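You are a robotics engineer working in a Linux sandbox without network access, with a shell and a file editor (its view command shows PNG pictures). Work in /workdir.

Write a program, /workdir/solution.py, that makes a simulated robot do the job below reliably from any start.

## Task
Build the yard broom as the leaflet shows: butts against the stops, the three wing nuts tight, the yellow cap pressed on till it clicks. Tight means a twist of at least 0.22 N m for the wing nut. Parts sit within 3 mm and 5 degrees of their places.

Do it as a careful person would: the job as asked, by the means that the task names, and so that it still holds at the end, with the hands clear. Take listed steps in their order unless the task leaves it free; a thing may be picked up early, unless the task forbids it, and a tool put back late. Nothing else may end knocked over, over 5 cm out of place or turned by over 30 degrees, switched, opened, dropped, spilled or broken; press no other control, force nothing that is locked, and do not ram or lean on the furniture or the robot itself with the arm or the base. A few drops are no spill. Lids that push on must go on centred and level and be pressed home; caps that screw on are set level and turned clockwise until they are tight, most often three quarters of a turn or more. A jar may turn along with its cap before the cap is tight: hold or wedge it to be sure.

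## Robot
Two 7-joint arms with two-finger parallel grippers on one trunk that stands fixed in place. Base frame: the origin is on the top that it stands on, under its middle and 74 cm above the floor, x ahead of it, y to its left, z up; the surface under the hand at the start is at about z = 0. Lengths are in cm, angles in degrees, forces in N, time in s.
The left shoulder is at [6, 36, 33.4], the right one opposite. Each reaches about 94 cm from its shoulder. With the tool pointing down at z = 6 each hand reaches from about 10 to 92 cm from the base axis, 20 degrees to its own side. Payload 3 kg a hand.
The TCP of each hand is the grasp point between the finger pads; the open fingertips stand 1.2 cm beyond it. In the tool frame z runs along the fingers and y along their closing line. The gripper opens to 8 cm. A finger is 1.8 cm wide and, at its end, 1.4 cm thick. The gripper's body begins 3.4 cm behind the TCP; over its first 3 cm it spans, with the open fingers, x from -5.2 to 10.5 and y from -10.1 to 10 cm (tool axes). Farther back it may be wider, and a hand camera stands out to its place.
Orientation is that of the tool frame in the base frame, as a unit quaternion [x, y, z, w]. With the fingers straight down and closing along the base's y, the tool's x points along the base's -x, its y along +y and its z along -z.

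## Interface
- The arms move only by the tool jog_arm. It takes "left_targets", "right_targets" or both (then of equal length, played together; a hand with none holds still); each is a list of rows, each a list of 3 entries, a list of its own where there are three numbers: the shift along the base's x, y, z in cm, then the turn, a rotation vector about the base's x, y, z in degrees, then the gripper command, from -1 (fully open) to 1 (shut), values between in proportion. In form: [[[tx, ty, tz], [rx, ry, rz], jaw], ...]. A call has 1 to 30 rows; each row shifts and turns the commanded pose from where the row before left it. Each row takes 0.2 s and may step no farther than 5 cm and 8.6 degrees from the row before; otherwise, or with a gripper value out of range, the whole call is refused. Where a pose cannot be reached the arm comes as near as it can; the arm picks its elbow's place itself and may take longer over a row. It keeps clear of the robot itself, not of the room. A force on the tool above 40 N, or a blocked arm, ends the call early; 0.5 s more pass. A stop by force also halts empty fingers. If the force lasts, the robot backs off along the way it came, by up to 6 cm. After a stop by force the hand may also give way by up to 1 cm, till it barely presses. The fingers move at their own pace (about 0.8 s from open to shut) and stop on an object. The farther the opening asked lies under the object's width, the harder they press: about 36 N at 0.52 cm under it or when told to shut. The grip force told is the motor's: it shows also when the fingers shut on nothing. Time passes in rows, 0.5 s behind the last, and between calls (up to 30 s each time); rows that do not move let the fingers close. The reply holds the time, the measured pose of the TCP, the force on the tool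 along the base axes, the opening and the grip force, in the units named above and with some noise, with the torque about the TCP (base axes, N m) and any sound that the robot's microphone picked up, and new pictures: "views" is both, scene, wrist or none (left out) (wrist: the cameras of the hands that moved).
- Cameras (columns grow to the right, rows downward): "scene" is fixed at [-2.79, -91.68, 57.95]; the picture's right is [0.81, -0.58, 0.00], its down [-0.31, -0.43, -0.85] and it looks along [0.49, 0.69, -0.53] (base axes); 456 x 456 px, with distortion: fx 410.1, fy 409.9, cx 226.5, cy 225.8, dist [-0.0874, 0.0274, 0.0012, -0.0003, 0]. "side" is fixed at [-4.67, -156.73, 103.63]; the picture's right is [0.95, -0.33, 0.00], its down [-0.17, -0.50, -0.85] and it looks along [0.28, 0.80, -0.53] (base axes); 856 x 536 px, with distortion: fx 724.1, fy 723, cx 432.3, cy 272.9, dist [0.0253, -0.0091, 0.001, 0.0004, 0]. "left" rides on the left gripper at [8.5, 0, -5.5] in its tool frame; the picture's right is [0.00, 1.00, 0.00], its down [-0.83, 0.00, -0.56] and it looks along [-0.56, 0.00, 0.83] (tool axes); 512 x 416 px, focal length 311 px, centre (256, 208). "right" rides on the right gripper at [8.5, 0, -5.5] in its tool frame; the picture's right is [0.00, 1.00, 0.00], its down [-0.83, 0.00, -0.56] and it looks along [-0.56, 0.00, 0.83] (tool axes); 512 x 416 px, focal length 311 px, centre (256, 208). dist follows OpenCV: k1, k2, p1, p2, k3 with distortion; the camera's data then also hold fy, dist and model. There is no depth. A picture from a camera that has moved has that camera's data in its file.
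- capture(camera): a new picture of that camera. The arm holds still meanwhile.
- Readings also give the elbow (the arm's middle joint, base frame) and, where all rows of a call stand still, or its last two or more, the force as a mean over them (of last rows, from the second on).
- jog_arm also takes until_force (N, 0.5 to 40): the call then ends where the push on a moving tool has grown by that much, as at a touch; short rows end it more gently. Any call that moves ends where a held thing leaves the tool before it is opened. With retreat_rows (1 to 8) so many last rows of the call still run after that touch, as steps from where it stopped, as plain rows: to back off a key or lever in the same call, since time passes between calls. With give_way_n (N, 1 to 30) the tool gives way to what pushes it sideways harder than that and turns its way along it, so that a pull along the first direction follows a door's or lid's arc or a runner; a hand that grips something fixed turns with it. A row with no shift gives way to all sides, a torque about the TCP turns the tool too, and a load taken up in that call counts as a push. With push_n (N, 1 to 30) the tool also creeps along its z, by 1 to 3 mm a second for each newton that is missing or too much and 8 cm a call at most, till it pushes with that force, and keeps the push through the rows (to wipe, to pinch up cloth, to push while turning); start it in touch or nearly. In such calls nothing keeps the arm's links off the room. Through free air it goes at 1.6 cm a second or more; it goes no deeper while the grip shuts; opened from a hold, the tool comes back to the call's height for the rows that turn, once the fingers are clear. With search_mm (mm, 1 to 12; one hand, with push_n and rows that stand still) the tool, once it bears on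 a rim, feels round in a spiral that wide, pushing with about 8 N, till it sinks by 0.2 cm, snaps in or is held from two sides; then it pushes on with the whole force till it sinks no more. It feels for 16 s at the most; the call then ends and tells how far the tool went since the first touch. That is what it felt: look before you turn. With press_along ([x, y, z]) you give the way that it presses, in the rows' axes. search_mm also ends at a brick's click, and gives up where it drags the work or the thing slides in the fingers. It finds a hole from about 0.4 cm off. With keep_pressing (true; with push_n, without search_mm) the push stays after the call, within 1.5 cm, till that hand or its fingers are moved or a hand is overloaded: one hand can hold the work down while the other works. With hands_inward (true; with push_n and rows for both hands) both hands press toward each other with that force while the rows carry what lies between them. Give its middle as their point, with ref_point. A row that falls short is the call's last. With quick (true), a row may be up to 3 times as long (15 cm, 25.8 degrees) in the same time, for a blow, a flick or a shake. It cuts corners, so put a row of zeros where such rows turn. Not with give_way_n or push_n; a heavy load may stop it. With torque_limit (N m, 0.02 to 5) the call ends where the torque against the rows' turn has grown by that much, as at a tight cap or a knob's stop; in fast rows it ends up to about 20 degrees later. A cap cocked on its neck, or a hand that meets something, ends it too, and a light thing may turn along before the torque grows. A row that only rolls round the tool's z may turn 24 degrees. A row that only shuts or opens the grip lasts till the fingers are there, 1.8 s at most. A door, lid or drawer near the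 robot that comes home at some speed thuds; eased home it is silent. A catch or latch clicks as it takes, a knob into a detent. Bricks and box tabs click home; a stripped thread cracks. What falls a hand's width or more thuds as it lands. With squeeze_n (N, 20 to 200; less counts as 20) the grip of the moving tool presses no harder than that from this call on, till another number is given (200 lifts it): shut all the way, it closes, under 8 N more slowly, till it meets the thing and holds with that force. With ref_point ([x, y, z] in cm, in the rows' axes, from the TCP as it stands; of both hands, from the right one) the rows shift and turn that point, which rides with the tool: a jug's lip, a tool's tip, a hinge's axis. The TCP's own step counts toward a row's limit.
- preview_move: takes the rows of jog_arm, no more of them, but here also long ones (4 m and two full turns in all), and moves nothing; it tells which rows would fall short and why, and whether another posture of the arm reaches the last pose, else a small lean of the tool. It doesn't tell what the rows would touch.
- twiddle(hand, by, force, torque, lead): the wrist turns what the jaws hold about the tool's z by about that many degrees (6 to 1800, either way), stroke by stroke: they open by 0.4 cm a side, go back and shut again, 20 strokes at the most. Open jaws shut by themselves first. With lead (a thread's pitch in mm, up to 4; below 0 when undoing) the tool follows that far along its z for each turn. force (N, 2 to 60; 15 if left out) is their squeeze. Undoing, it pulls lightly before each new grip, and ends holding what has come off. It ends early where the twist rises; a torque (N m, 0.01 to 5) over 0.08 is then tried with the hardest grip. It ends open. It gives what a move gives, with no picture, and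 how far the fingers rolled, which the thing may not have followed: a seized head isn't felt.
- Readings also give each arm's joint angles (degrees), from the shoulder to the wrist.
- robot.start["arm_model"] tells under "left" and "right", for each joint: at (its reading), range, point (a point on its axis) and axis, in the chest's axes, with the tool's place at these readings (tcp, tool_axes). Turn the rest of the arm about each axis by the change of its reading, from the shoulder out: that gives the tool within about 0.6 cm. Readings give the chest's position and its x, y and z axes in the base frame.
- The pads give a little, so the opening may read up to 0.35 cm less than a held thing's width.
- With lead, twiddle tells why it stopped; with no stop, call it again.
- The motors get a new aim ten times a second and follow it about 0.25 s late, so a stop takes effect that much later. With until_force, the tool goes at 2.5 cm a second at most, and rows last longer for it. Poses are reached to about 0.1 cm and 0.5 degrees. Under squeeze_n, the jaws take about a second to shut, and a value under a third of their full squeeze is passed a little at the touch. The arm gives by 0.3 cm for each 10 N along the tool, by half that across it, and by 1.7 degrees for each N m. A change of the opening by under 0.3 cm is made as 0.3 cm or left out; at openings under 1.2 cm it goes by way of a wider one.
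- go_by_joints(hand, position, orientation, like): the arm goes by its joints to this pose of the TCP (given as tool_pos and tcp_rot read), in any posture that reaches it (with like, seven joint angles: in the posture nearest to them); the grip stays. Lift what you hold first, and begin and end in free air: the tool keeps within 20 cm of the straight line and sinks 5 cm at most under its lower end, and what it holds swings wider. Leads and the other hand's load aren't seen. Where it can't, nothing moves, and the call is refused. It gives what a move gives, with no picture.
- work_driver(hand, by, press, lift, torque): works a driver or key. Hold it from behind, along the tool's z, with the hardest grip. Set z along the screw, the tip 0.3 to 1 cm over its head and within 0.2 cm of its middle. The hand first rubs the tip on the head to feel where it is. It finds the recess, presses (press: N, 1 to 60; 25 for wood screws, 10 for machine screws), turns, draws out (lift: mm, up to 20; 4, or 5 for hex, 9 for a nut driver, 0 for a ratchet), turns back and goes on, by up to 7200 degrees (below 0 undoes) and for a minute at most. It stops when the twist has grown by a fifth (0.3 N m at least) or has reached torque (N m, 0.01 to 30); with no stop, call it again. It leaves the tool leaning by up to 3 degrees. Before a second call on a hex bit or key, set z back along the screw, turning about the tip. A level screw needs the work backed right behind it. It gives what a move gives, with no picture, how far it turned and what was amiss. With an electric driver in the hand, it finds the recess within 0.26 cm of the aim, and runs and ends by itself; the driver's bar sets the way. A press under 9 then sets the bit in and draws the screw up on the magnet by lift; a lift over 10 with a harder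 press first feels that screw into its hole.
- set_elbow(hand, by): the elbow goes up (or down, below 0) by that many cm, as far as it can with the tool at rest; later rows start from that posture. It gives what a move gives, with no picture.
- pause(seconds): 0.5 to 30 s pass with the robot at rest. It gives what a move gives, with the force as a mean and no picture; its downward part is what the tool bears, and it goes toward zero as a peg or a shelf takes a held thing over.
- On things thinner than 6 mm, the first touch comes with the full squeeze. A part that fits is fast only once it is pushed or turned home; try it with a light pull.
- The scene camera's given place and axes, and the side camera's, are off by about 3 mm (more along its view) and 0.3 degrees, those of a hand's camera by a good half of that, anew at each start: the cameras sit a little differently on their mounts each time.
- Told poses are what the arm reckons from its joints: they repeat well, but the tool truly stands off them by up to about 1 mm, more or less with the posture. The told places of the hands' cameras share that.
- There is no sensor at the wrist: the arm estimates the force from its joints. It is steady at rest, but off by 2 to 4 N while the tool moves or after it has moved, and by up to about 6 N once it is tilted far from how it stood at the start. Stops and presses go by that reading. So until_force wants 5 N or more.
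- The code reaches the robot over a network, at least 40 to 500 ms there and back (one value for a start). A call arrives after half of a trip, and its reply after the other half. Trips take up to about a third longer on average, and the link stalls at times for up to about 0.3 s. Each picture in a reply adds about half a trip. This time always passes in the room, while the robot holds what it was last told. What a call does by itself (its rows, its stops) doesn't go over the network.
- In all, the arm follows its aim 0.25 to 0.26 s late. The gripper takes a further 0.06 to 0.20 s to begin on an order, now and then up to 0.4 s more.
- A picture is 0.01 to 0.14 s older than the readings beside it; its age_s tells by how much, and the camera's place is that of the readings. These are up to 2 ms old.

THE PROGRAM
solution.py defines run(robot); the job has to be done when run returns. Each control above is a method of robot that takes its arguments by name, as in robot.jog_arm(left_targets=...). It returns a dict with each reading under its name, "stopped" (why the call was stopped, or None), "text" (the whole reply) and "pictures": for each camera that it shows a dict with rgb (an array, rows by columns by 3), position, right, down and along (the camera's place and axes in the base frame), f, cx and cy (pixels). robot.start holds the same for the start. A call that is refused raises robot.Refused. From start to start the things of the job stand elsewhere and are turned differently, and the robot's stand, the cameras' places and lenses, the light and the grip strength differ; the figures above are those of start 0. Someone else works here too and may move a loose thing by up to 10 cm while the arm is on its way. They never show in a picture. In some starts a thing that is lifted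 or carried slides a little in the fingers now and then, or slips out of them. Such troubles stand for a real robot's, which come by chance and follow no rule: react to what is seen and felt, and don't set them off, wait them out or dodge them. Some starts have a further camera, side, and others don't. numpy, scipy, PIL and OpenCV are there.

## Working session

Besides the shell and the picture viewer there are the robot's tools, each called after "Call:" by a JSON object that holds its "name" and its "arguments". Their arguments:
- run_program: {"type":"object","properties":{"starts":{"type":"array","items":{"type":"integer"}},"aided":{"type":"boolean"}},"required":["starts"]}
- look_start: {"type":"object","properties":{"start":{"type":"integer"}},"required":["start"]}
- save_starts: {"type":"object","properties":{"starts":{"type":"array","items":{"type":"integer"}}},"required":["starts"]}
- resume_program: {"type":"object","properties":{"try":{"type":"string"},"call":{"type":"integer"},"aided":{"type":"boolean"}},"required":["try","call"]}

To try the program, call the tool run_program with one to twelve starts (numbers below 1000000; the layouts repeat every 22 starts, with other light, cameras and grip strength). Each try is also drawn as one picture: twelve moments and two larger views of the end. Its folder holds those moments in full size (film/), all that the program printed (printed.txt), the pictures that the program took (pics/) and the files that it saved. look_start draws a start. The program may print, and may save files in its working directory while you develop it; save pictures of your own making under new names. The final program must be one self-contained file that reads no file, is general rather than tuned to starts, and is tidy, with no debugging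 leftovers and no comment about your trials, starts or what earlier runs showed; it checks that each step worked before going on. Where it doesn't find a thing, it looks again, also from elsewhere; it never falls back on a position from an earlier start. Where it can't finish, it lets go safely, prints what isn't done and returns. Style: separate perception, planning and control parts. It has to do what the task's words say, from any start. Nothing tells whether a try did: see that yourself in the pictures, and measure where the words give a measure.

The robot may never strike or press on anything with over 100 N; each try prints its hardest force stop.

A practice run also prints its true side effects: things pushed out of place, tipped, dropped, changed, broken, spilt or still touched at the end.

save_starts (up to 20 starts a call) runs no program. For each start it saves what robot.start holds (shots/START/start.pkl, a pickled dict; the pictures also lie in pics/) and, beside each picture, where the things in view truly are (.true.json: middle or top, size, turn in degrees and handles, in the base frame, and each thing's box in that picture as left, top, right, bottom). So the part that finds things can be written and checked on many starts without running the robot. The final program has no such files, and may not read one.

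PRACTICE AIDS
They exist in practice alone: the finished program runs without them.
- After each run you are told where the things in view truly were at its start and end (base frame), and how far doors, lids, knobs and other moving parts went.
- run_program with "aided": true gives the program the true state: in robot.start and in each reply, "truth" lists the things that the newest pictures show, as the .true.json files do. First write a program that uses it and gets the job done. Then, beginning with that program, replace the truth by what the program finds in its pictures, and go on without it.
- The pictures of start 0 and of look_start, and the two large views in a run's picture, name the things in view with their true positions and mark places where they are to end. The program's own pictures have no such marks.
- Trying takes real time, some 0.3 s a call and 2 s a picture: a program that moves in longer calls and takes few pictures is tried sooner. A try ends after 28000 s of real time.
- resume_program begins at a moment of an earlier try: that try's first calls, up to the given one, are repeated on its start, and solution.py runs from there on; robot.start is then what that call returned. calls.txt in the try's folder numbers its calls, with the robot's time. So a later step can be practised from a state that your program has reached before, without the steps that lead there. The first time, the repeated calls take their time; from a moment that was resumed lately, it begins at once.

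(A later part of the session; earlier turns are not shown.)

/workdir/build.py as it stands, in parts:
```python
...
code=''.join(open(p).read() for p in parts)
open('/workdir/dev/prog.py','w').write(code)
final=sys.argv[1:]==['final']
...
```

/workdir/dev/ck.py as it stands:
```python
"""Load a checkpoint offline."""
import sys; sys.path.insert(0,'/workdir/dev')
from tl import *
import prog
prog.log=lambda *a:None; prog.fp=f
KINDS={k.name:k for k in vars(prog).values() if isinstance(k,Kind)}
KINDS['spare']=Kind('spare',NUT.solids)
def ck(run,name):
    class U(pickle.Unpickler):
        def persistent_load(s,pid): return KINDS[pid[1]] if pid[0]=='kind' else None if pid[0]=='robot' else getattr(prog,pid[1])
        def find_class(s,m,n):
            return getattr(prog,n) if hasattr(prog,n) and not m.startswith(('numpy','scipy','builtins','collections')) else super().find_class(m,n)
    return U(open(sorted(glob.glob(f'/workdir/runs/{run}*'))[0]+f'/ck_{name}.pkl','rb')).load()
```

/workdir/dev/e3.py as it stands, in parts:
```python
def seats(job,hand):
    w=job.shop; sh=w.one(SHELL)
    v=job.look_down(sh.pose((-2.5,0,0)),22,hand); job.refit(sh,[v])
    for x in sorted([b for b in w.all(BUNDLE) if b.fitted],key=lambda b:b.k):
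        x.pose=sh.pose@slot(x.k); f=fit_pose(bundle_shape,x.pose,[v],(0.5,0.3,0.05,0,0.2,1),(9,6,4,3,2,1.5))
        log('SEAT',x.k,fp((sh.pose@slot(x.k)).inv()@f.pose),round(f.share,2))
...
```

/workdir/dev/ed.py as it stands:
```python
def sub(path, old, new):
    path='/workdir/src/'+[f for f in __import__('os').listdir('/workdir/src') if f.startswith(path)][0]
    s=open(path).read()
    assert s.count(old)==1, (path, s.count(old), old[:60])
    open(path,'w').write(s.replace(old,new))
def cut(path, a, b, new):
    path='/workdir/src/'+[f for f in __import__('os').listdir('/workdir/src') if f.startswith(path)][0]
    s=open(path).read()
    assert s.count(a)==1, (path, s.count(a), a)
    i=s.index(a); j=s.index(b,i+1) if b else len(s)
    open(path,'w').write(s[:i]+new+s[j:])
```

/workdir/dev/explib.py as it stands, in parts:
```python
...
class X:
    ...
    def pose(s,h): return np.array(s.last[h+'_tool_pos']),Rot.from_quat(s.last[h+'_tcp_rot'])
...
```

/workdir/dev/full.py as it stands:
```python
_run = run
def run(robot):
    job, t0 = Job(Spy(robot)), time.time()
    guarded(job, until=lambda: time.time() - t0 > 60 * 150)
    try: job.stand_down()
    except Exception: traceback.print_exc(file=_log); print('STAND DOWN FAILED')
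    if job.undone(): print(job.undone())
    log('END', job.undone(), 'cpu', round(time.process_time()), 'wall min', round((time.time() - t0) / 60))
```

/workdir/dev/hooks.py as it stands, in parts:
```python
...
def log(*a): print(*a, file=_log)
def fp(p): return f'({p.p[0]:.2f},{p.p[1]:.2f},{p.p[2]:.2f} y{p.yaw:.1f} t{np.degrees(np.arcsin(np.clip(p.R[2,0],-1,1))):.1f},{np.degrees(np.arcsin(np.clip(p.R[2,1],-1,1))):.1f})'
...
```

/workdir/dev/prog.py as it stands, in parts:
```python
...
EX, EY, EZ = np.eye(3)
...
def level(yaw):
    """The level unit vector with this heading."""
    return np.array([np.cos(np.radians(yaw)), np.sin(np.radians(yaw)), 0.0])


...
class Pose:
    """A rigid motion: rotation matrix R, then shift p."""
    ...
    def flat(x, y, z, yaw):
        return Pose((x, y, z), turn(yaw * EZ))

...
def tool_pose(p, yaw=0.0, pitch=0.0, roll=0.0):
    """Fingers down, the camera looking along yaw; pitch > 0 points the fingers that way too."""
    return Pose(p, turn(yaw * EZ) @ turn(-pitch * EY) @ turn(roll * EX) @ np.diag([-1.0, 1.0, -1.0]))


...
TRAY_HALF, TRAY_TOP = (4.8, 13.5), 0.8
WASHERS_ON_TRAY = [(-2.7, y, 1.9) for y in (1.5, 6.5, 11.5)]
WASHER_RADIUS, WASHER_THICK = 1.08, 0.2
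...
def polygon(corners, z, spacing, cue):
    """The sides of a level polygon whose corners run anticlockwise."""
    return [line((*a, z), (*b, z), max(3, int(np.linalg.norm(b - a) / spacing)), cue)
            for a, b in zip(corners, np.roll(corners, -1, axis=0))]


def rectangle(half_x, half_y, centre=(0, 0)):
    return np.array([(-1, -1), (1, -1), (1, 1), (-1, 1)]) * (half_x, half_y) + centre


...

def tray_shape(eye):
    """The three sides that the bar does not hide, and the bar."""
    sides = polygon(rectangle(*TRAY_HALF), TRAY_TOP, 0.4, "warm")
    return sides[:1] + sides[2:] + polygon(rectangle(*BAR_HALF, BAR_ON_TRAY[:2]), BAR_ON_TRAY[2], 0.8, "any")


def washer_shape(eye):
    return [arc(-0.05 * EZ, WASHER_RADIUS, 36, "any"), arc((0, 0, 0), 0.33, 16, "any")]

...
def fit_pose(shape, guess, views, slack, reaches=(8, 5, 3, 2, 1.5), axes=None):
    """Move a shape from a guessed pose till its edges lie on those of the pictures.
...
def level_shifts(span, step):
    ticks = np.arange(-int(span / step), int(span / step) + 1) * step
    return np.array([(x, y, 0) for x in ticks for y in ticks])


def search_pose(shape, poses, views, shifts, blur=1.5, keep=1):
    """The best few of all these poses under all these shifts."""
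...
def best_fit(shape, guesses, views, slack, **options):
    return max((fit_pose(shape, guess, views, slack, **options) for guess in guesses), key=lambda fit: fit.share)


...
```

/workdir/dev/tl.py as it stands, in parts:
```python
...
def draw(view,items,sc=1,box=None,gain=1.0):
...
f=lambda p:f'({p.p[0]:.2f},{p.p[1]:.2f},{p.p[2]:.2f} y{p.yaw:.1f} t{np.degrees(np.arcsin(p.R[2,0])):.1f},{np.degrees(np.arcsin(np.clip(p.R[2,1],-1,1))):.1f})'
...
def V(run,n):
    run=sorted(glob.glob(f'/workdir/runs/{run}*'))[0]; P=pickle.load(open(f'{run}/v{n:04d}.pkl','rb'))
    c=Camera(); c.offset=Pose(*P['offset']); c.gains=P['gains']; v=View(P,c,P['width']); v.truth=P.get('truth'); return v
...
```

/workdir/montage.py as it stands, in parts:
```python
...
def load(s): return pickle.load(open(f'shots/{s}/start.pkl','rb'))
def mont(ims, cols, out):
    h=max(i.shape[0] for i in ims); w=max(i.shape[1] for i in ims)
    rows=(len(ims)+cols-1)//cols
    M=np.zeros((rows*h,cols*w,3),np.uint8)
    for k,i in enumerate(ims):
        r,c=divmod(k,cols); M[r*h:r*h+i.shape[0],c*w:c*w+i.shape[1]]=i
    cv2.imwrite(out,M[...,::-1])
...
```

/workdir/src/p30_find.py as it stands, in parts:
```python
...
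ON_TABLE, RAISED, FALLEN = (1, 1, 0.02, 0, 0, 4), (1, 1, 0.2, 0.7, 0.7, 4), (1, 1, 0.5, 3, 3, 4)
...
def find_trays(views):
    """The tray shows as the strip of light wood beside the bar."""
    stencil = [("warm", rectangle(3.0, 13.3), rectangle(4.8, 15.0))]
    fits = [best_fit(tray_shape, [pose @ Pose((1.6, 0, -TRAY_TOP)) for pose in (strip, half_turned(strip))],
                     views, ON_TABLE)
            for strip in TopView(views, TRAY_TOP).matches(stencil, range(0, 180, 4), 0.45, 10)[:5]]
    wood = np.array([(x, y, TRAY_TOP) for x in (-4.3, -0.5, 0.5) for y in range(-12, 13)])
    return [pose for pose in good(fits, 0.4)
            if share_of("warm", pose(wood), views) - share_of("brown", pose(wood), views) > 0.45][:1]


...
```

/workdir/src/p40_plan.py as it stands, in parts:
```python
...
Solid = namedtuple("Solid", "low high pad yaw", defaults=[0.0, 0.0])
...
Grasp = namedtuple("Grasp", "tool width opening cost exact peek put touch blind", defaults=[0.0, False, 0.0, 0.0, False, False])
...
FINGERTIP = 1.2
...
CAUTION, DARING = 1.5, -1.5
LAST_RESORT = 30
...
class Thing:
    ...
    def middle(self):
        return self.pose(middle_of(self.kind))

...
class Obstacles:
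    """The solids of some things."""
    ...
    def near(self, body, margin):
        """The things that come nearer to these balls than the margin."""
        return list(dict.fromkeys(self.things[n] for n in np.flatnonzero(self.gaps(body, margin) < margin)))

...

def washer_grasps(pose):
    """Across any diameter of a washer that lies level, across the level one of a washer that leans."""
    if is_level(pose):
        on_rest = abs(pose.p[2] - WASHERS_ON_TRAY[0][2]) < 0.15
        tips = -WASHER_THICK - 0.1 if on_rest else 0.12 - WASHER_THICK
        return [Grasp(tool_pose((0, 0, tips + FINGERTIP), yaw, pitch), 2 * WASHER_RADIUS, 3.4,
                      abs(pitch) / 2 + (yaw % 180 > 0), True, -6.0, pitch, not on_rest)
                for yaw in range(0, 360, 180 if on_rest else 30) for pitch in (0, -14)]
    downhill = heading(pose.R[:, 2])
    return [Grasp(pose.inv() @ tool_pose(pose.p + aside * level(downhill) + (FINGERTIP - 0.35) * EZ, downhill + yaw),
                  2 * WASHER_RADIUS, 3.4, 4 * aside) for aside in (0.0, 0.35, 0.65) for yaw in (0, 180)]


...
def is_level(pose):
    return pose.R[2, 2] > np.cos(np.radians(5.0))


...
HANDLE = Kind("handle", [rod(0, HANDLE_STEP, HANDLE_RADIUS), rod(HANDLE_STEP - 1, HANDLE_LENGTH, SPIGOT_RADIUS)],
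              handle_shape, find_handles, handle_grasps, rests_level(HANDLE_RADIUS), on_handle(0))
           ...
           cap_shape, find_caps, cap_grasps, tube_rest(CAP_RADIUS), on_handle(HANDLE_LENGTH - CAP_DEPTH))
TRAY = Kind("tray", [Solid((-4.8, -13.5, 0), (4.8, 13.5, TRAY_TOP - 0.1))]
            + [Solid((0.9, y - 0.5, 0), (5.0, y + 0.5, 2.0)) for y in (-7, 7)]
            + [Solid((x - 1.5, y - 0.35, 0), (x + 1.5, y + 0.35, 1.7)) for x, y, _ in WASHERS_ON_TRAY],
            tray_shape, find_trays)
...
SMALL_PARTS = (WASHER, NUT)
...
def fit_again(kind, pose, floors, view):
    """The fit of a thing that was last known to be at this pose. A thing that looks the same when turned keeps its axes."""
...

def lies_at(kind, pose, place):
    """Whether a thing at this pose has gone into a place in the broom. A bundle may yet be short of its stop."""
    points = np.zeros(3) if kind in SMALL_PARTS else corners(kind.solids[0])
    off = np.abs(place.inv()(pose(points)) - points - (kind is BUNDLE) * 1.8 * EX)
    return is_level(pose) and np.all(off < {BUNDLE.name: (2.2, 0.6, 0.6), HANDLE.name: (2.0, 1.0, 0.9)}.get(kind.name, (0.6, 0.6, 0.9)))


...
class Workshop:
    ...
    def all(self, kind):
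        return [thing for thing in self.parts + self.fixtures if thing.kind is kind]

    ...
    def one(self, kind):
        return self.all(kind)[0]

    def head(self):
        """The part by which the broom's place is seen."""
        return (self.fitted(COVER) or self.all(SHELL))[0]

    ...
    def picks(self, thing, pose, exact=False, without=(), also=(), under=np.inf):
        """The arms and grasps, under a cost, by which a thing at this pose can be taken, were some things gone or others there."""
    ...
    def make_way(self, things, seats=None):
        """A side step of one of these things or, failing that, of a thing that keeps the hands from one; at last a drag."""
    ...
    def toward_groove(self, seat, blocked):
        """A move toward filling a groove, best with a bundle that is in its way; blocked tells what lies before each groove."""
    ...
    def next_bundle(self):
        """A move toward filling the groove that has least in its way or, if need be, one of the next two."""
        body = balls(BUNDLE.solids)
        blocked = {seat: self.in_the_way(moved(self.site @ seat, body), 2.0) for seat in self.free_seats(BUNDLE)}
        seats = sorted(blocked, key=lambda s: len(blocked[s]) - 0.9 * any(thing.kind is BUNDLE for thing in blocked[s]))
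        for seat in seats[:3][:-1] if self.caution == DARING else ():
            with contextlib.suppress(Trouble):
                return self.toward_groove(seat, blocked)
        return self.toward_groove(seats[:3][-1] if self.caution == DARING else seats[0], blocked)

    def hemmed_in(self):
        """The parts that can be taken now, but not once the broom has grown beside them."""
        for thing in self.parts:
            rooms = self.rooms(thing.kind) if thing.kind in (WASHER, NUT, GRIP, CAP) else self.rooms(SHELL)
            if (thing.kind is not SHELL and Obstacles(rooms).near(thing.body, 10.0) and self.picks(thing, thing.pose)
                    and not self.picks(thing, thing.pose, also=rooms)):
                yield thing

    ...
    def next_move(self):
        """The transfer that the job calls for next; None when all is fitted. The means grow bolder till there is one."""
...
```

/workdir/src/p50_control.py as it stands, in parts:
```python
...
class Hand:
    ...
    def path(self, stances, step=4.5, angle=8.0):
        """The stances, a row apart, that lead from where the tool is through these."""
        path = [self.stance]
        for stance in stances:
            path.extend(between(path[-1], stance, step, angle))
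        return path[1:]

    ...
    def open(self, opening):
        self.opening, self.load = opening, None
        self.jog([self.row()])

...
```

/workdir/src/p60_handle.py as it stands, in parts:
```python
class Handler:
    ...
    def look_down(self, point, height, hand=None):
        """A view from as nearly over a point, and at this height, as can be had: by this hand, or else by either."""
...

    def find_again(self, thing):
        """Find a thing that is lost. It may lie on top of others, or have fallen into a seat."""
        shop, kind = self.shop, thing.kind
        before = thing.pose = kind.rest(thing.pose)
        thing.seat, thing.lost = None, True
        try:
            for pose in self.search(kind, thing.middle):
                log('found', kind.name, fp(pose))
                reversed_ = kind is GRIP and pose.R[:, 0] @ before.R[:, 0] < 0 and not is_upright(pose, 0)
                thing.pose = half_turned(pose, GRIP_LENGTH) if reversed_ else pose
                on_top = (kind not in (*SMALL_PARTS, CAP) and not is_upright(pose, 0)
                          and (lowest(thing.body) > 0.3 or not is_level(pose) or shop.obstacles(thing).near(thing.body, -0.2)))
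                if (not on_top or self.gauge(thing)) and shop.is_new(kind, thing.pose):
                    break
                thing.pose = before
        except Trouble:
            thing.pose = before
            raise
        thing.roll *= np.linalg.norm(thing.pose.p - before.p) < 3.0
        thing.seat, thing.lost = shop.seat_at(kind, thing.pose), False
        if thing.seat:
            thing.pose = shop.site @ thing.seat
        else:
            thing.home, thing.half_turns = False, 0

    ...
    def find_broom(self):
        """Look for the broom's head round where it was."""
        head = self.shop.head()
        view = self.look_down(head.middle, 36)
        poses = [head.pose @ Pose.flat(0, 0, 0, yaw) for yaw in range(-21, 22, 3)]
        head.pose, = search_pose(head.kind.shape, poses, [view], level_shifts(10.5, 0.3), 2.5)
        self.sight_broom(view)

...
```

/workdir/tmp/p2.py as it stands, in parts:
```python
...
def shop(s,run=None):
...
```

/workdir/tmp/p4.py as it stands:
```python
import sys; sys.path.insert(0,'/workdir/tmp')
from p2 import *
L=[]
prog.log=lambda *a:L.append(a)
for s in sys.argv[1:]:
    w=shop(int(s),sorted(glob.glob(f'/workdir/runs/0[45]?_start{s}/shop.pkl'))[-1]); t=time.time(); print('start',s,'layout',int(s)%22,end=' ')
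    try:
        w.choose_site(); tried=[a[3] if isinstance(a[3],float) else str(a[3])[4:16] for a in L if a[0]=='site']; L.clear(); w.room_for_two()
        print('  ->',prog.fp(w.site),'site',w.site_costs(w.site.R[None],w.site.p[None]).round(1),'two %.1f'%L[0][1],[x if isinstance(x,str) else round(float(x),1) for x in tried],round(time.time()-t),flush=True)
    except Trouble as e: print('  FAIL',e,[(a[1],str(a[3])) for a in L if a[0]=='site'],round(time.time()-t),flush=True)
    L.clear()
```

```bash
cd /workdir; cat > tmp/ed1.py <<'E'
import sys; sys.path.insert(0,'/workdir/dev')
from ed import *
cut('p40','        for seat in seats[:3][:-1] if','    def hemmed_in','''        *first, last = seats[:3 if self.caution == DARING else 1]
        for seat in first:
            with contextlib.suppress(Trouble):
                return self.toward_groove(seat, blocked)
        return self.toward_groove(last, blocked)

''')
sub('p10','''def tray_shape(eye):
    """The three sides that the bar does not hide, and the bar."""
    sides = polygon(rectangle(*TRAY_HALF), TRAY_TOP, 0.4, "warm")
''','''def tray_shape(eye):
    return polygon(rectangle(*TRAY_HALF), TRAY_TOP, 0.4, "warm")


def laden_tray_shape(eye):
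    """The three sides that the bar does not hide, and the bar."""
    sides = tray_shape(eye)
''')
sub('p30','best_fit(tray_shape, [pose @ Pose((1.6, 0, -TRAY_TOP))','best_fit(laden_tray_shape, [pose @ Pose((1.6, 0, -TRAY_TOP))')
E
python3 tmp/ed1.py; python3 build.py full.py; cat dev/tl.py | grep -n "^def " ; cat > tmp/t1.py <<'E'
import sys; sys.path.insert(0,'/workdir/dev')
from ck import *
j=ck('048_start101','fail'); tray=j.shop.one(TRAY); print(f(tray.pose))
import re
ns=sorted(int(re.findall(r'v(\d+)',p.split('/')[-1])[0]) for p in glob.glob('/workdir/runs/048_start101/v*.pkl'))
for n in ns:
    if n<520: continue
    v=V('048_start101',n)
    if v.eye.p[2]<21: continue
    t=time.time()
    poses=[tray.pose @ Pose.flat(0,0,0,yaw) for yaw in range(-12,13,3)]
    g,=search_pose(tray_shape,poses,[v],level_shifts(4.5,0.3),2.5)
    fit=fit_again(TRAY,g,[],v)
    print(n,v.eye.p.round(0),f(fit.pose),round(fit.share,2),round(time.time()-t,1))
E
python3 tmp/t1.py | tail -32; cat tmp/a.txt tmp/b.txt; tail -3 runs/048_start101/printed.txt | cut -c1-200
```

```text
6:def draw(view,items,sc=1,box=None,gain=1.0):
19:def around(view,p,r): 
21:def survey_views(run):
28:def closeup(name,run='004_start0'):
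33:def V(run,n):
36:def raw(v,gain=1.0): return np.clip(v.rgb*gain,0,255).astype(np.uint8)
(54.80,36.95,-0.01 y8.9 t0.0,0.0)
528 [49. 13. 24.] (54.68,36.53,-0.01 y9.1 t0.0,0.0) 0.89 0.5
546 [52. 35. 24.] (54.51,36.82,-0.01 y8.9 t0.0,0.0) 0.56 0.5
591 [70. 58. 28.] (53.96,36.88,-0.01 y4.8 t0.0,0.0) 0.29 0.5
594 [62. 20. 28.] (54.51,36.62,-0.01 y8.5 t0.0,0.0) 0.59 0.5
597 [52. 35. 24.] (54.43,36.91,-0.01 y8.4 t0.0,0.0) 0.48 0.5
627 [52. 35. 36.] (54.29,36.73,-0.00 y10.6 t0.0,0.0) 0.33 0.5
655 [52. 47. 36.] (54.48,36.97,-0.00 y8.7 t0.0,0.0) 0.55 0.4
659 [52. 23. 36.] (54.49,36.66,-0.01 y8.5 t0.0,0.0) 0.53 0.5
709 [47. 35. 24.] (53.48,36.65,-0.01 y8.3 t0.0,0.0) 0.49 0.5
729 [48. 35. 24.] (53.45,36.64,-0.01 y8.4 t0.0,0.0) 0.74 0.5
747 [48. 35. 24.] (53.50,36.85,-0.01 y8.3 t0.0,0.0) 0.48 0.5
765 [48. 35. 24.] (53.60,36.46,-0.01 y8.7 t0.0,0.0) 0.78 0.5
783 [70. 58. 28.] (54.42,36.84,-0.01 y8.6 t0.0,0.0) 1.0 0.5
786 [62. 20. 28.] (54.28,36.50,-0.01 y8.9 t0.0,0.0) 0.97 0.4
789 [48. 35. 24.] (53.66,36.44,-0.01 y8.7 t0.0,0.0) 0.48 0.5
805 [46. 36. 24.] (51.91,37.59,-0.01 y9.6 t0.0,0.0) 0.49 0.5
823 [46. 35. 24.] (52.04,37.96,-0.01 y9.0 t0.0,0.0) 0.5 0.5
836 [46. 37. 24.] (52.09,39.74,-0.01 y8.9 t0.0,0.0) 0.49 0.5
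852 [47. 37. 24.] (52.13,39.76,-0.01 y8.7 t0.0,0.0) 0.76 0.5
872 [47. 37. 24.] (52.13,39.75,-0.01 y8.7 t0.0,0.0) 0.74 0.5
889 [46. 37. 24.] (52.17,39.97,-0.01 y8.7 t0.0,0.0) 0.5 0.5
904 [47. 39. 24.] (52.19,39.87,-0.01 y8.6 t0.0,0.0) 0.76 0.5
924 [47. 39. 24.] (52.40,40.15,-0.01 y8.0 t0.0,0.0) 0.49 0.5
944 [47. 39. 24.] (52.33,40.24,-0.01 y7.7 t0.0,0.0) 0.74 0.5
start 98 layout 10 start 76 layout 10 <run_path>.Trouble: the fingers met something over the washer

['1 washer to fit', '3 wing nut to fit', '1 grip to fit', '1 cap to fit', 'wing nuts to tighten', 'handle to set straight']
```

```bash
cd /workdir; cat > tmp/t2.py <<'E'
import sys; sys.path.insert(0,'/workdir/dev')
from ck import *
j=ck('048_start101','fail'); tray=j.shop.one(TRAY)
ims=[]
for n in (627,655,709,889):
    v=V('048_start101',n)
    poses=[tray.pose @ Pose.flat(0,0,0,yaw) for yaw in range(-12,13,3)]
    g,=search_pose(tray_shape,poses,[v],level_shifts(4.5,0.3),2.5)
    fit=fit_again(TRAY,g,[],v)
    ims.append(draw(v,[(tray_shape,fit.pose)]))
mont(ims,2,'/workdir/tmp/m.png') if 0 else cv2.imwrite('/workdir/tmp/m.png',np.vstack([np.hstack(ims[:2]),np.hstack(ims[2:])])[...,::-1])
E
sed -n 6,18p dev/tl.py; python3 tmp/t2.py; cat tmp/a.txt tmp/b.txt; grep -n "^def fit_pose" -A48 src/p20*.py
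```

```text
def draw(view,items,sc=1,box=None,gain=1.0):
    im=np.clip(view.rgb*gain,0,255).astype(np.uint8)
    im[view.clear==0]//=2
    if sc!=1: im=cv2.resize(im,None,fx=sc,fy=sc,interpolation=cv2.INTER_CUBIC)
    for k,(shape,pose) in enumerate(items):
        pts=gather(shape(pose.inv()(view.eye.p)))[0]
        for u,v in view.project(pose(pts)):
            if abs(u)<3000 and abs(v)<3000:
                if sc>1: cv2.circle(im,(int((u+.5)*sc),int((v+.5)*sc)),1,[(255,0,0),(0,255,0),(255,0,255)][k%3],-1)
                elif 0<=u<511 and 0<=v<415: im[int(v+.5),int(u+.5)]=[(255,0,0),(0,255,0),(255,0,255)][k%3]
    if box is not None:
        b=[max(int(x*sc),0) for x in box]; im=im[b[1]:b[3],b[0]:b[2]]
    return im
start 98 layout 10 start 76 layout 10 154:def fit_pose(shape, guess, views, slack, reaches=(8, 5, 3, 2, 1.5), axes=None):
155-    """Move a shape from a guessed pose till its edges lie on those of the pictures.
156-
157-    slack tells how far it may stray along and about the x, y and z of axes (its own, if
158-    none are given). The fit also tells what share of the edges was met: of all, and of those
159-    that fix the shape along that x.
160-    """
161-    axes = guess if axes is None else axes
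162-    held = axes.inv() @ guess
163-    lever = np.cross(np.eye(3), held.p).T * np.pi / 180
164-    basis = np.block([[held.R.T, held.R.T @ lever], [np.zeros((3, 3)), held.R.T]]) * np.asarray(slack, float)
165-    state, pose = np.zeros(6), guess
166-    for reach in reaches:
167-        offsets, strengths, gains = map(np.concatenate, zip(*(match_edges(shape, pose, v, reach) for v in views)))
168-        if len(offsets) < 8:
169-            return Fit(pose, 0.0, 0.0)
170-        crosswise = np.greater(*np.abs(held.R[:2] @ gains[:, :3].T))
171-        trust, gains, step = np.clip((strengths - 1.5) / 4, 0, 1), gains @ basis, np.zeros(6)
172-        for scale in reach * np.array([1.0, 0.6, 0.4, 0.3, 0.25, 0.25]):
173-            weights = trust / (1 + ((offsets - gains @ step) / scale) ** 2) ** 2
174-            step = np.linalg.solve(gains.T * weights @ gains + np.eye(6), gains.T @ (weights * offsets) - state)
175-        state += step
176-        pose = axes.varied(state * slack) @ held
177-    met = (np.abs(offsets - gains @ step) < 1.0) & (strengths > 2.5)
178-    return Fit(pose, float(met.mean()), float(met[crosswise].mean()) if crosswise.sum() > 3 else 0.3)
179-
180-
181-def edge_scores(shape, pose, view, shifts, blur):
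182-    """How well a shape's edges are met (0 to 1) for each of many small shifts of one pose."""
183-    points, tangents, cues = gather(shape(pose.inv()(view.eye.p)))
184-    pixels, normals = image_normals(view, pose(points), tangents @ pose.R.T)
185-    pixels = view.project(pose(points) + np.asarray(shifts)[:, None])
186-    votes = np.zeros(pixels.shape[:2])
187-    for cue in set(cues):
188-        mine = cues == cue
189-        slopes = view.sample(gradient(view, "light" if cue == "any" else cue, blur), pixels[:, mine])
190-        across = np.sum(slopes * normals[mine], -1) / np.sqrt(np.sum(slopes ** 2, -1) + (5.0 / blur) ** 2)
191-        votes[:, mine] = 1.5 * across ** 2 - 0.5 if cue == "any" else across * np.abs(across)
192-    shown = view.shows(pixels)
193-    return (votes * shown).sum(1) / np.maximum(shown.sum(1), 0.6 * len(points))
194-
195-
196-def gradient(view, cue, blur):
197-    key = f"slope {cue} {blur}"
198-    if key not in view._cues:
199-        smooth = cv2.GaussianBlur(view.cue(cue), (0, 0), blur)
200-        view._cues[key] = np.dstack([cv2.Scharr(smooth, -1, 1, 0), cv2.Scharr(smooth, -1, 0, 1)]) / 32
201-    return view._cues[key]
202-
```

View /workdir/tmp/m.png

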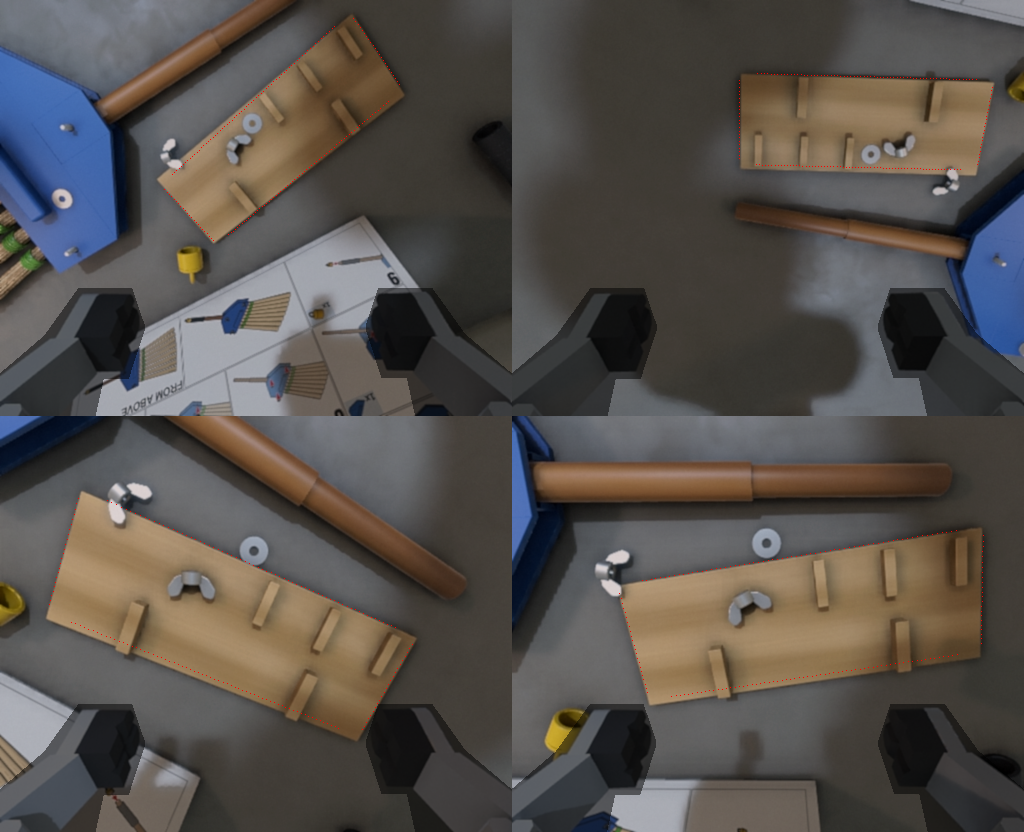

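```bash
cd /workdir; grep -n "TRAY_HALF\|BAR_ON_TRAY =" src/*.py | cut -c1-190; grep -n "^def rectangle" -A4 src/p10*.py; cat > tmp/t3.py <<'E'
import sys; sys.path.insert(0,'/workdir/dev')
from ck import *
j=ck('048_start101','fail'); tray=j.shop.one(TRAY)
for n in (528,627,655,709,765,852,889):
    v=V('048_start101',n); best=[]
    for hx in (4.8,4.9,5.0,5.1,5.2):
      for hy in (13.4,13.5,13.6):
        sh=lambda eye: polygon(rectangle(hx,hy),TRAY_TOP,0.4,'warm')
        poses=[tray.pose @ Pose.flat(0,0,0,yaw) for yaw in range(-3,4,3)]
        g,=search_pose(sh,poses,[v],level_shifts(4.5,0.3),2.5)
        fit=fit_pose(sh,g,[v],ON_TABLE,(9,6,4,3,2,1.5))
        best.append((round(fit.share,2),hx,hy))
    print(n,sorted(best)[::-1][:4])
E
python3 tmp/t3.py; cat tmp/a.txt tmp/b.txt; grep -o '"[a-z ]*tray[a-z ]*"[^}]*' shots/0/pics/000_left.true.json | head -3 | cut -c1-300; python3 -c "
import json
for t in json.load(open('/workdir/shots/0/pics/000_scene.true.json')) if 1 else []:
    print(str(t)[:200])" | grep -i "tray\|board\|rest" | head
```

```text
src/p10_shapes.py:19:BAR_HALF, BAR_THICK, BAR_ON_TRAY = (1.3, 11.8), 0.3, (2.94, 0.0, 2.3)
src/p10_shapes.py:20:TRAY_HALF, TRAY_TOP = (4.8, 13.5), 0.8
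src/p10_shapes.py:125:    return polygon(rectangle(*TRAY_HALF), TRAY_TOP, 0.4, "warm")
src/p40_plan.py:666:        plates = ((self.one(TRAY), rectangle(*TRAY_HALF), TRAY_TOP), (self.one(COVER), OUTLINE, COVER_THICK))
55:def rectangle(half_x, half_y, centre=(0, 0)):
56-    return np.array([(-1, -1), (1, -1), (1, 1), (-1, 1)]) * (half_x, half_y) + centre
57-
58-
59-def eye_axes(a, axis, eye):
528 [(0.89, 5.2, 13.6), (0.89, 5.2, 13.5), (0.89, 5.2, 13.4), (0.89, 5.1, 13.6)]
627 [(0.98, 5.1, 13.6), (0.84, 5.1, 13.5), (0.84, 5.1, 13.4), (0.71, 5.2, 13.6)]
655 [(0.98, 5.1, 13.6), (0.92, 5.1, 13.5), (0.84, 5.1, 13.4), (0.66, 5.2, 13.6)]
709 [(0.95, 5.1, 13.6), (0.8, 5.1, 13.5), (0.8, 5.1, 13.4), (0.64, 5.2, 13.6)]
765 [(0.92, 5.1, 13.6), (0.91, 5.1, 13.5), (0.91, 5.1, 13.4), (0.86, 5.2, 13.6)]
852 [(0.96, 5.1, 13.4), (0.95, 5.1, 13.6), (0.95, 5.1, 13.5), (0.82, 5.2, 13.6)]
889 [(0.95, 5.1, 13.6), (0.83, 5.1, 13.5), (0.83, 5.1, 13.4), (0.66, 5.2, 13.6)]
start 98 layout 10 start 76 layout 10 
```

```bash
cd /workdir; ps aux | grep p4.py | head -3 | cut -c1-150; cat tmp/a.txt tmp/b.txt; cat > tmp/ed1.py <<'E'
import sys; sys.path.insert(0,'/workdir/dev')
from ed import *
sub('p10','TRAY_HALF, TRAY_TOP = (4.8, 13.5), 0.8','TRAY_OUTLINE, TRAY_TOP = np.array([(-4.8, -13.6), (5.4, -13.6), (5.4, 13.6), (-4.8, 13.6)]), 0.8')
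sub('p10','polygon(rectangle(*TRAY_HALF), TRAY_TOP','polygon(TRAY_OUTLINE, TRAY_TOP')
sub('p40','(self.one(TRAY), rectangle(*TRAY_HALF), TRAY_TOP)','(self.one(TRAY), TRAY_OUTLINE, TRAY_TOP)')
sub('p40','Solid((-4.8, -13.5, 0), (4.8, 13.5, TRAY_TOP - 0.1))','Solid((*TRAY_OUTLINE[0], 0), (*TRAY_OUTLINE[2], TRAY_TOP - 0.1))')
cut('p40','def washer_grasps','    downhill = heading','''def washer_grasps(pose):
    """Across any diameter of a washer that lies level, off centre if it lies close to something; across the level one if it leans."""
    if is_level(pose):
        on_rest = abs(pose.p[2] - WASHERS_ON_TRAY[0][2]) < 0.15
        depth = (FINGERTIP - WASHER_THICK + (-0.1 if on_rest else 0.12)) * EZ
        return ([Grasp(tool_pose(depth, yaw, pitch), 2 * WASHER_RADIUS, 3.4, abs(pitch) / 2 + (yaw % 180 > 0), True, -6.0, pitch,
                       not on_rest) for yaw in range(0, 360, 180 if on_rest else 30) for pitch in (0, -14)]
                + [Grasp(tool_pose(depth + aside * level(yaw), yaw), 2 * WASHER_RADIUS, 2.9, LAST_RESORT + 2, touch=True)
                   for yaw in range(0, 360, 10) for aside in (0.5, -0.5) if not on_rest])
''')
sub('p60','''        before = thing.pose = kind.rest(thing.pose)
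        thing.seat, thing.lost = None, True
''','''        before = thing.pose = kind.rest(thing.pose)
        thing.seat, thing.lost = None, True
        if kind in SMALL_PARTS and Obstacles(shop.all(TRAY)).near(thing.body, 3.0):
            self.sight_tray()
''')
sub('p60','''    def find_again(self, thing):''','''    def sight_tray(self):
        """The tray is loose, and may have been pushed along with a part beside it."""
        tray = self.shop.one(TRAY)
        with contextlib.suppress(NoWay):
            view = self.look_down(tray.middle, 34)
            fit = fit_again(TRAY, shifted_to(TRAY, tray.pose, view), [], view)
            log('tray', fp(tray.pose), '->', fp(fit.pose), fit.share)
            if fit.share > 0.6:
                tray.pose = fit.pose

    def find_again(self, thing):''')
sub('p60','''        poses = [head.pose @ Pose.flat(0, 0, 0, yaw) for yaw in range(-21, 22, 3)]
        head.pose, = search_pose(head.kind.shape, poses, [view], level_shifts(10.5, 0.3), 2.5)
''','''        head.pose = shifted_to(head.kind, head.pose, view)
''')
sub('p40','''def lies_at(kind, pose, place):''','''def shifted_to(kind, pose, view):
    """Where a view shows a flat thing that may have been pushed some way from this pose."""
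    poses = [pose @ Pose.flat(0, 0, 0, yaw) for yaw in range(-21, 22, 3)]
    return search_pose(kind.shape, poses, [view], level_shifts(10.5, 0.3), 2.5)[0]


def lies_at(kind, pose, place):''')
E
python3 tmp/ed1.py; sed -n 1,25p src/p10*.py | grep -n "np\.\|^[A-Z]" | cut -c1-140 | tail -12
```

```text
agent    11083  0.0  0.0   4320  2668 ?        S    17:15   0:00 grep p4.py
start 98 layout 10 start 76 layout 10 11:OUTLINE = np.array([(-7.4, -12), (0.95, -12), (7.4, -2.33), (7.4, 2.33), (0.95, 12), (-7.4, 12)])
12:STUDS = np.array([(-3.915, 10.61, 0), (-3.915, -10.61, 0), (4.195, 0, 0)])
13:SHELL_FLOOR, STUD_TOP, THREAD_START, STUD_RADIUS, HOLE_RADIUS = 0.6, 4.8, 4.05, 0.3, 0.35
14:FAN_CENTRE, FAN_STEP, STOP_RADIUS, STOP_THICK, STOP_TOP = 52.9, 2.37, 53.28, 0.53, 2.19
15:COVER_THICK, KNOB_X, KNOB_WIDTH, KNOB_TOP = 0.6, -3.915, 2.0, 2.2
17:FAN, FAN_TOP = np.array([(-22.0, -11.5), (-7.4, -9.4), (-7.4, 9.4), (-22.0, 11.5)]), 2.6
19:BAR_HALF, BAR_THICK, BAR_ON_TRAY = (1.3, 11.8), 0.3, (2.94, 0.0, 2.3)
20:TRAY_OUTLINE, TRAY_TOP = np.array([(-4.8, -13.6), (5.4, -13.6), (5.4, 13.6), (-4.8, 13.6)]), 0.8
21:WASHERS_ON_TRAY = [(-2.7, y, 1.9) for y in (1.5, 6.5, 11.5)]
22:WASHER_RADIUS, WASHER_THICK = 1.08, 0.2
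24:BUNDLE_LENGTH, BUTT_RADIUS, TIP_RADIUS, TIE, TIE_RADIUS = 35.0, 0.9, 1.5, (9.5, 11.3), 1.1
25:HANDLE_LENGTH, HANDLE_STEP, HANDLE_RADIUS, SPIGOT_RADIUS, HANDLE_HOLE, HANDLE_FLAT = 33.0, 20.0, 1.2, 1.0, 3.1, 1.05
```

```bash
cd /workdir; python3 build.py full.py; (python3 tmp/p4.py 98 > tmp/a.txt 2>&1 &  python3 tmp/p4.py 76 > tmp/b.txt 2>&1; wait); tail -5 tmp/a.txt tmp/b.txt | cut -c1-600
```

```text
tail: option used in invalid context -- 5
```

```bash
cd /workdir; cat tmp/a.txt tmp/b.txt | cut -c1-600
```

```text
start 98 layout 10 Traceback (most recent call last):
  File "/workdir/dev/prog.py", line 1780, in choose_site
    workable.append((cost + self.rehearse(site), site))
                            ~~~~~~~~~~~~~^^^^^^
  File "/workdir/dev/prog.py", line 1764, in rehearse
    way = shop.next_move()
  File "/workdir/dev/prog.py", line 2004, in next_move
    return self.plan_move()
           ~~~~~~~~~~~~~~^^
  File "/workdir/dev/prog.py", line 2019, in plan_move
    return self.next_bundle() if kind is BUNDLE else self.next_part(kind, room)
                                                     ~~~~~~~~~~~~~~^^^^^^^^^^^^
  File "/workdir/dev/prog.py", line 1997, in next_part
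    return self.make_way(self.loose(kind), seats)
           ~~~~~~~~~~~~~^^^^^^^^^^^^^^^^^^^^^^^^^
  File "/workdir/dev/prog.py", line 1953, in make_way
    raise Trouble(f"the {things[0].kind.name} cannot be moved")
prog.Trouble: the grip cannot be moved

During handling of the above exception, another exception occurred:

Traceback (most recent call last):
  File "/workdir/tmp/p4.py", line 8, in <module>
    w.choose_site(); tried=[a[3] if isinstance(a[3],float) else str(a[3])[4:16] for a in L if a[0]=='site']; L.clear(); w.room_for_two()
    ~~~~~~~~~~~~~^^
  File "/workdir/dev/prog.py", line 1783, in choose_site
    log('site', fp(site), round(cost, 1), sys.exc_info()[1])
                                          ^^^
NameError: name 'sys' is not defined. Did you forget to import 'sys'?
start 76 layout 10 Traceback (most recent call last):
  File "/workdir/dev/prog.py", line 1780, in choose_site
    workable.append((cost + self.rehearse(site), site))
                            ~~~~~~~~~~~~~^^^^^^
  File "/workdir/dev/prog.py", line 1764, in rehearse
    way = shop.next_move()
  File "/workdir/dev/prog.py", line 2004, in next_move
    return self.plan_move()
           ~~~~~~~~~~~~~~^^
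  File "/workdir/dev/prog.py", line 2019, in plan_move
    return self.next_bundle() if kind is BUNDLE else self.next_part(kind, room)
                                                     ~~~~~~~~~~~~~~^^^^^^^^^^^^
  File "/workdir/dev/prog.py", line 1987, in next_part
    return self.make_way(blockers)
           ~~~~~~~~~~~~~^^^^^^^^^^
  File "/workdir/dev/prog.py", line 1953, in make_way
    raise Trouble(f"the {things[0].kind.name} cannot be moved")
prog.Trouble: the handle cannot be moved

During handling of the above exception, another exception occurred:

Traceback (most recent call last):
  File "/workdir/tmp/p4.py", line 8, in <module>
    w.choose_site(); tried=[a[3] if isinstance(a[3],float) else str(a[3])[4:16] for a in L if a[0]=='site']; L.clear(); w.room_for_two()
    ~~~~~~~~~~~~~^^
  File "/workdir/dev/prog.py", line 1783, in choose_site
    log('site', fp(site), round(cost, 1), sys.exc_info()[1])
                                          ^^^
NameError: name 'sys' is not defined. Did you forget to import 'sys'?
```

```bash
cd /workdir; sed -i "s/round(cost, 1), sys.exc_info()\[1\])/round(cost, 1), __import__('sys').exc_info()[1])/" src/p40*.py; python3 build.py full.py; (python3 tmp/p4.py 98 88 89 90 91 92 93 94 95 96 97 99 > tmp/a.txt 2>&1 &  python3 tmp/p4.py 76 54 100 101 80 103 104 83 84 85 86 87 > tmp/b.txt 2>&1; wait); cat tmp/a.txt tmp/b.txt | cut -c1-300
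```

```text
Still running in the background as job /tmp/bash_jobs.1000/12683fca8d04 (pid 11149).
```

```bash
cd /workdir; cat tmp/a.txt tmp/b.txt | cut -c1-300
```

```text
start 98 layout 10   -> (43,-17,-34) site [-7.6] two 3.9 [14.2, 'grip cannot ', 'grip cannot '] 125
start 88 layout 0   -> (34,8,54) site [-6.2] two 8.6 [0.4, 0.4, 0.4] 75
start 89 layout 1   -> (40,26,94) site [-5.] two 6.7 [6.0, 11.0, 11.3] 71
start 90 layout 2   -> (41,8,94) site [-9.] two 11.6 [-0.7, -0.7, -0.4] 47
start 91 layout 3   -> (37,16,90) site [-8.5] two 10.0 [10.3, 2.6, 3.4] 84
start 92 layout 4   -> (41,16,94) site [-9.] two 10.8 [0.5, 1.1, 1.6] 70
start 93 layout 5   -> (33,10,74) site [-9.] two 8.0 [-0.5, -0.8, 0.8] 72
start 94 layout 6   -> (36,-2,-62) site [-6.2] two 9.8 [0.4, 0.7, 2.2] 77
start 95 layout 7   -> (33,-4,-62) site [-7.6] two 7.2 [-0.6, 0.7, 0.3] 71
start 96 layout 8   -> (41,16,98) site [-9.] two 11.3 [1.2, 0.6, 3.8] 52
start 97 layout 9   -> (39,16,86) site [-9.] two 9.7 [-1.0, 1.7, 2.3] 43
start 99 layout 11   -> (32,6,66) site [-6.2] two 6.4 [0.7, 0.8, 0.8] 64
start 76 layout 10   FAIL there is no room to build the broom [('(43,-17,-34)', 'the handle cannot be moved'), ('(36,-7,92)', 'the grip cannot be moved'), ('(33,-5,88)', 'the grip cannot be moved'), ('(37,-11,94)', 'the arms have no room at the nuts')] 115
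start 54 layout 10   -> (43,-17,-34) site [-7.6] two 3.9 [14.8, 'grip cannot ', 'grip cannot ', 'arms have no'] 122
start 100 layout 12   -> (37,10,50) site [-6.2] two 7.8 [0.7, 1.8, 1.9] 107
start 101 layout 13   -> (42,16,90) site [-9.] two 10.3 [0.5, 1.3, 2.0] 69
start 80 layout 14   -> (39,16,90) site [-9.] two 10.1 [1.6, 2.1, 8.7] 67
start 103 layout 15   -> (39,2,-54) site [-7.6] two 10.0 [-1.2, -1.3, -3.0] 41
start 104 layout 16   -> (40,26,90) site [-5.] two 6.1 [4.8, 11.0, 'bundle canno', 'bundle canno', 11.8] 128
start 83 layout 17   -> (42,18,102) site [-8.7] two 11.5 [-2.0, -1.0, 0.0] 48
start 84 layout 18   -> (40,18,94) site [-9.] two 10.2 [15.2, 14.2, 14.3] 83
start 85 layout 19   -> (40,16,94) site [-8.5] two 10.7 [1.4, 2.3, 4.2] 46
start 86 layout 20   -> (40,26,94) site [-5.] two 6.7 [4.4, 'handle canno', 12.1, 12.4] 79
start 87 layout 21   -> (42,16,98) site [-9.] two 11.4 [-0.8, -0.7, 0.8] 51
```

```bash
cd /workdir; cat > tmp/p8.py <<'E'
import sys; sys.path.insert(0,'/workdir/tmp')
from p2 import *
s=int(sys.argv[1]); w=shop(s,sorted(glob.glob(f'/workdir/runs/0[45]?_start{s}/shop.pkl'))[-1])
site=Pose.flat(*map(float,sys.argv[2:4]),0,float(sys.argv[4]))
prog.log=lambda *a:None
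w.site=site
for _ in range(60):
    try: way=w.next_move()
    except Trouble as e:
        print('FAIL',e); 
        for t in w.parts:
            if not t.seat: print('  ',t.kind.name,prog.fp(t.pose),len(w.picks(t,t.pose)))
        pickle.dump([(t.kind.name,t.pose.p,t.pose.R,t.seat and (t.seat.p,t.seat.R)) for t in w.parts],open('/workdir/tmp/stuck.pkl','wb'))
        break
    if way is None: print('ok'); break
    way.thing.seat=way.seat; way.thing.pose=way.target if way.seat else way.thing.kind.rest(way.target)
    print(way.thing.kind.name[:4]+way.arm.side[0].upper()+('' if way.seat else '>%.0f,%.0f,%.0f'%(*way.thing.middle[:2],way.thing.pose.yaw)),end=' ',flush=True)
E
(python3 tmp/p8.py 76 43 -17 -34 > tmp/a.txt 2>&1 & python3 tmp/p8.py 98 43 -17 -34 >tmp/b.txt 2>&1; wait); cat tmp/a.txt tmp/b.txt
```

```text
gripL>32,24,-45 bundL>54,18,-90 bundR>60,-26,90 bundL>68,32,-120 bundR>34,34,-165 bundL>34,44,-180 FAIL the handle cannot be moved
   washer (42,15,2) 7
   washer (42,20,2) 7
   washer (42,25,2) 7
   shell (25,13,35) 34
   bundle (54,34,-90) 28
   bundle (60,-42,90) 12
   bundle (76,46,-120) 12
   bundle (27,-13,-90) 23
   bundle (22,-13,-93) 14
   bundle (49,38,-165) 23
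   bundle (50,44,-180) 17
   bundle (55,-13,-90) 23
   clamp bar (48,14,2) 16
   handle (23,-4,-1) 12
   cover (60,44,24) 6
   grip (28,28,-45) 7
   cap (29,-9,-134) 4
   wing nut (42,6,2) 16
   wing nut (61,5,-25) 14
   wing nut (43,12,1) 28
gripL>32,24,-45 bundL>54,18,-90 bundR>60,-26,90 bundR>34,34,-165 bundL>70,38,75 bundL>34,44,-180 handL>30,54,164 capR>44,-32,-165 shelR bundL bundL bundR bundR bundL bundL bundL>56,-18,-93 bundL bundL clamL handL>42,48,59 handL coveL washR washL washL wingR wingL>58,4,-26 wingR>60,28,139 wingL wingR>44,38,152 wingL gripR capR ok
```

```bash
cd /workdir; cat > tmp/ed1.py <<'E'
import sys; sys.path.insert(0,'/workdir/dev')
from ed import *
sub('p40','''            return self.make_way(blockers)
''','''            return self.make_way(sorted(blockers, key=lambda thing: thing.kind is not HANDLE))
''')
E
python3 tmp/ed1.py; python3 build.py full.py; (python3 tmp/p8.py 76 43 -17 -34 > tmp/a.txt 2>&1 & python3 tmp/p8.py 98 43 -17 -34 >tmp/b.txt 2>&1; wait); cat tmp/a.txt tmp/b.txt; python3 tmp/p8.py 54 43 -17 -34
```

```text
gripL>32,24,-45 handL>54,10,-91 bundL>68,32,-120 bundR>60,-26,90 bundR>38,32,-180 bundL>36,40,-180 bundL>32,48,-180 capR>44,-32,-179 shelR bundL bundL bundR bundL bundL bundL bundL>36,-34,-48 bundL bundR>56,-20,-105 bundL clamL handL coveL washR washL washL wingL wingL>58,4,-25 wingR>54,-38,-70 wingR wingR>46,36,151 wingL gripR capR ok
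gripL>32,24,-45 handL>54,10,-91 bundL>38,34,-180 bundR>60,-26,90 bundL>70,38,75 bundL>36,40,-180 bundL>32,48,-180 capR>44,-32,-165 shelR bundL bundL bundR bundR bundL bundL bundL>60,-28,-78 bundR bundL clamL handL coveL washR washL washL wingR wingL>58,4,-26 wingR>60,28,139 wingL wingR>44,38,152 wingL gripR capR ok
gripL>32,24,-45 handL>54,10,-91 bundL>68,32,-120 bundR>64,-30,-75 bundR>38,32,-179 bundL>36,40,-179 bundL>32,48,-179 capR>44,-32,-165 shelR bundL bundL bundR bundL bundL bundL bundL>36,-34,-48 bundL bundR>56,-20,-105 bundL clamL handL coveL washR washL washL wingR wingL>58,4,-26 wingR>60,28,139 wingL wingR>46,36,151 wingL gripR capR ok
```

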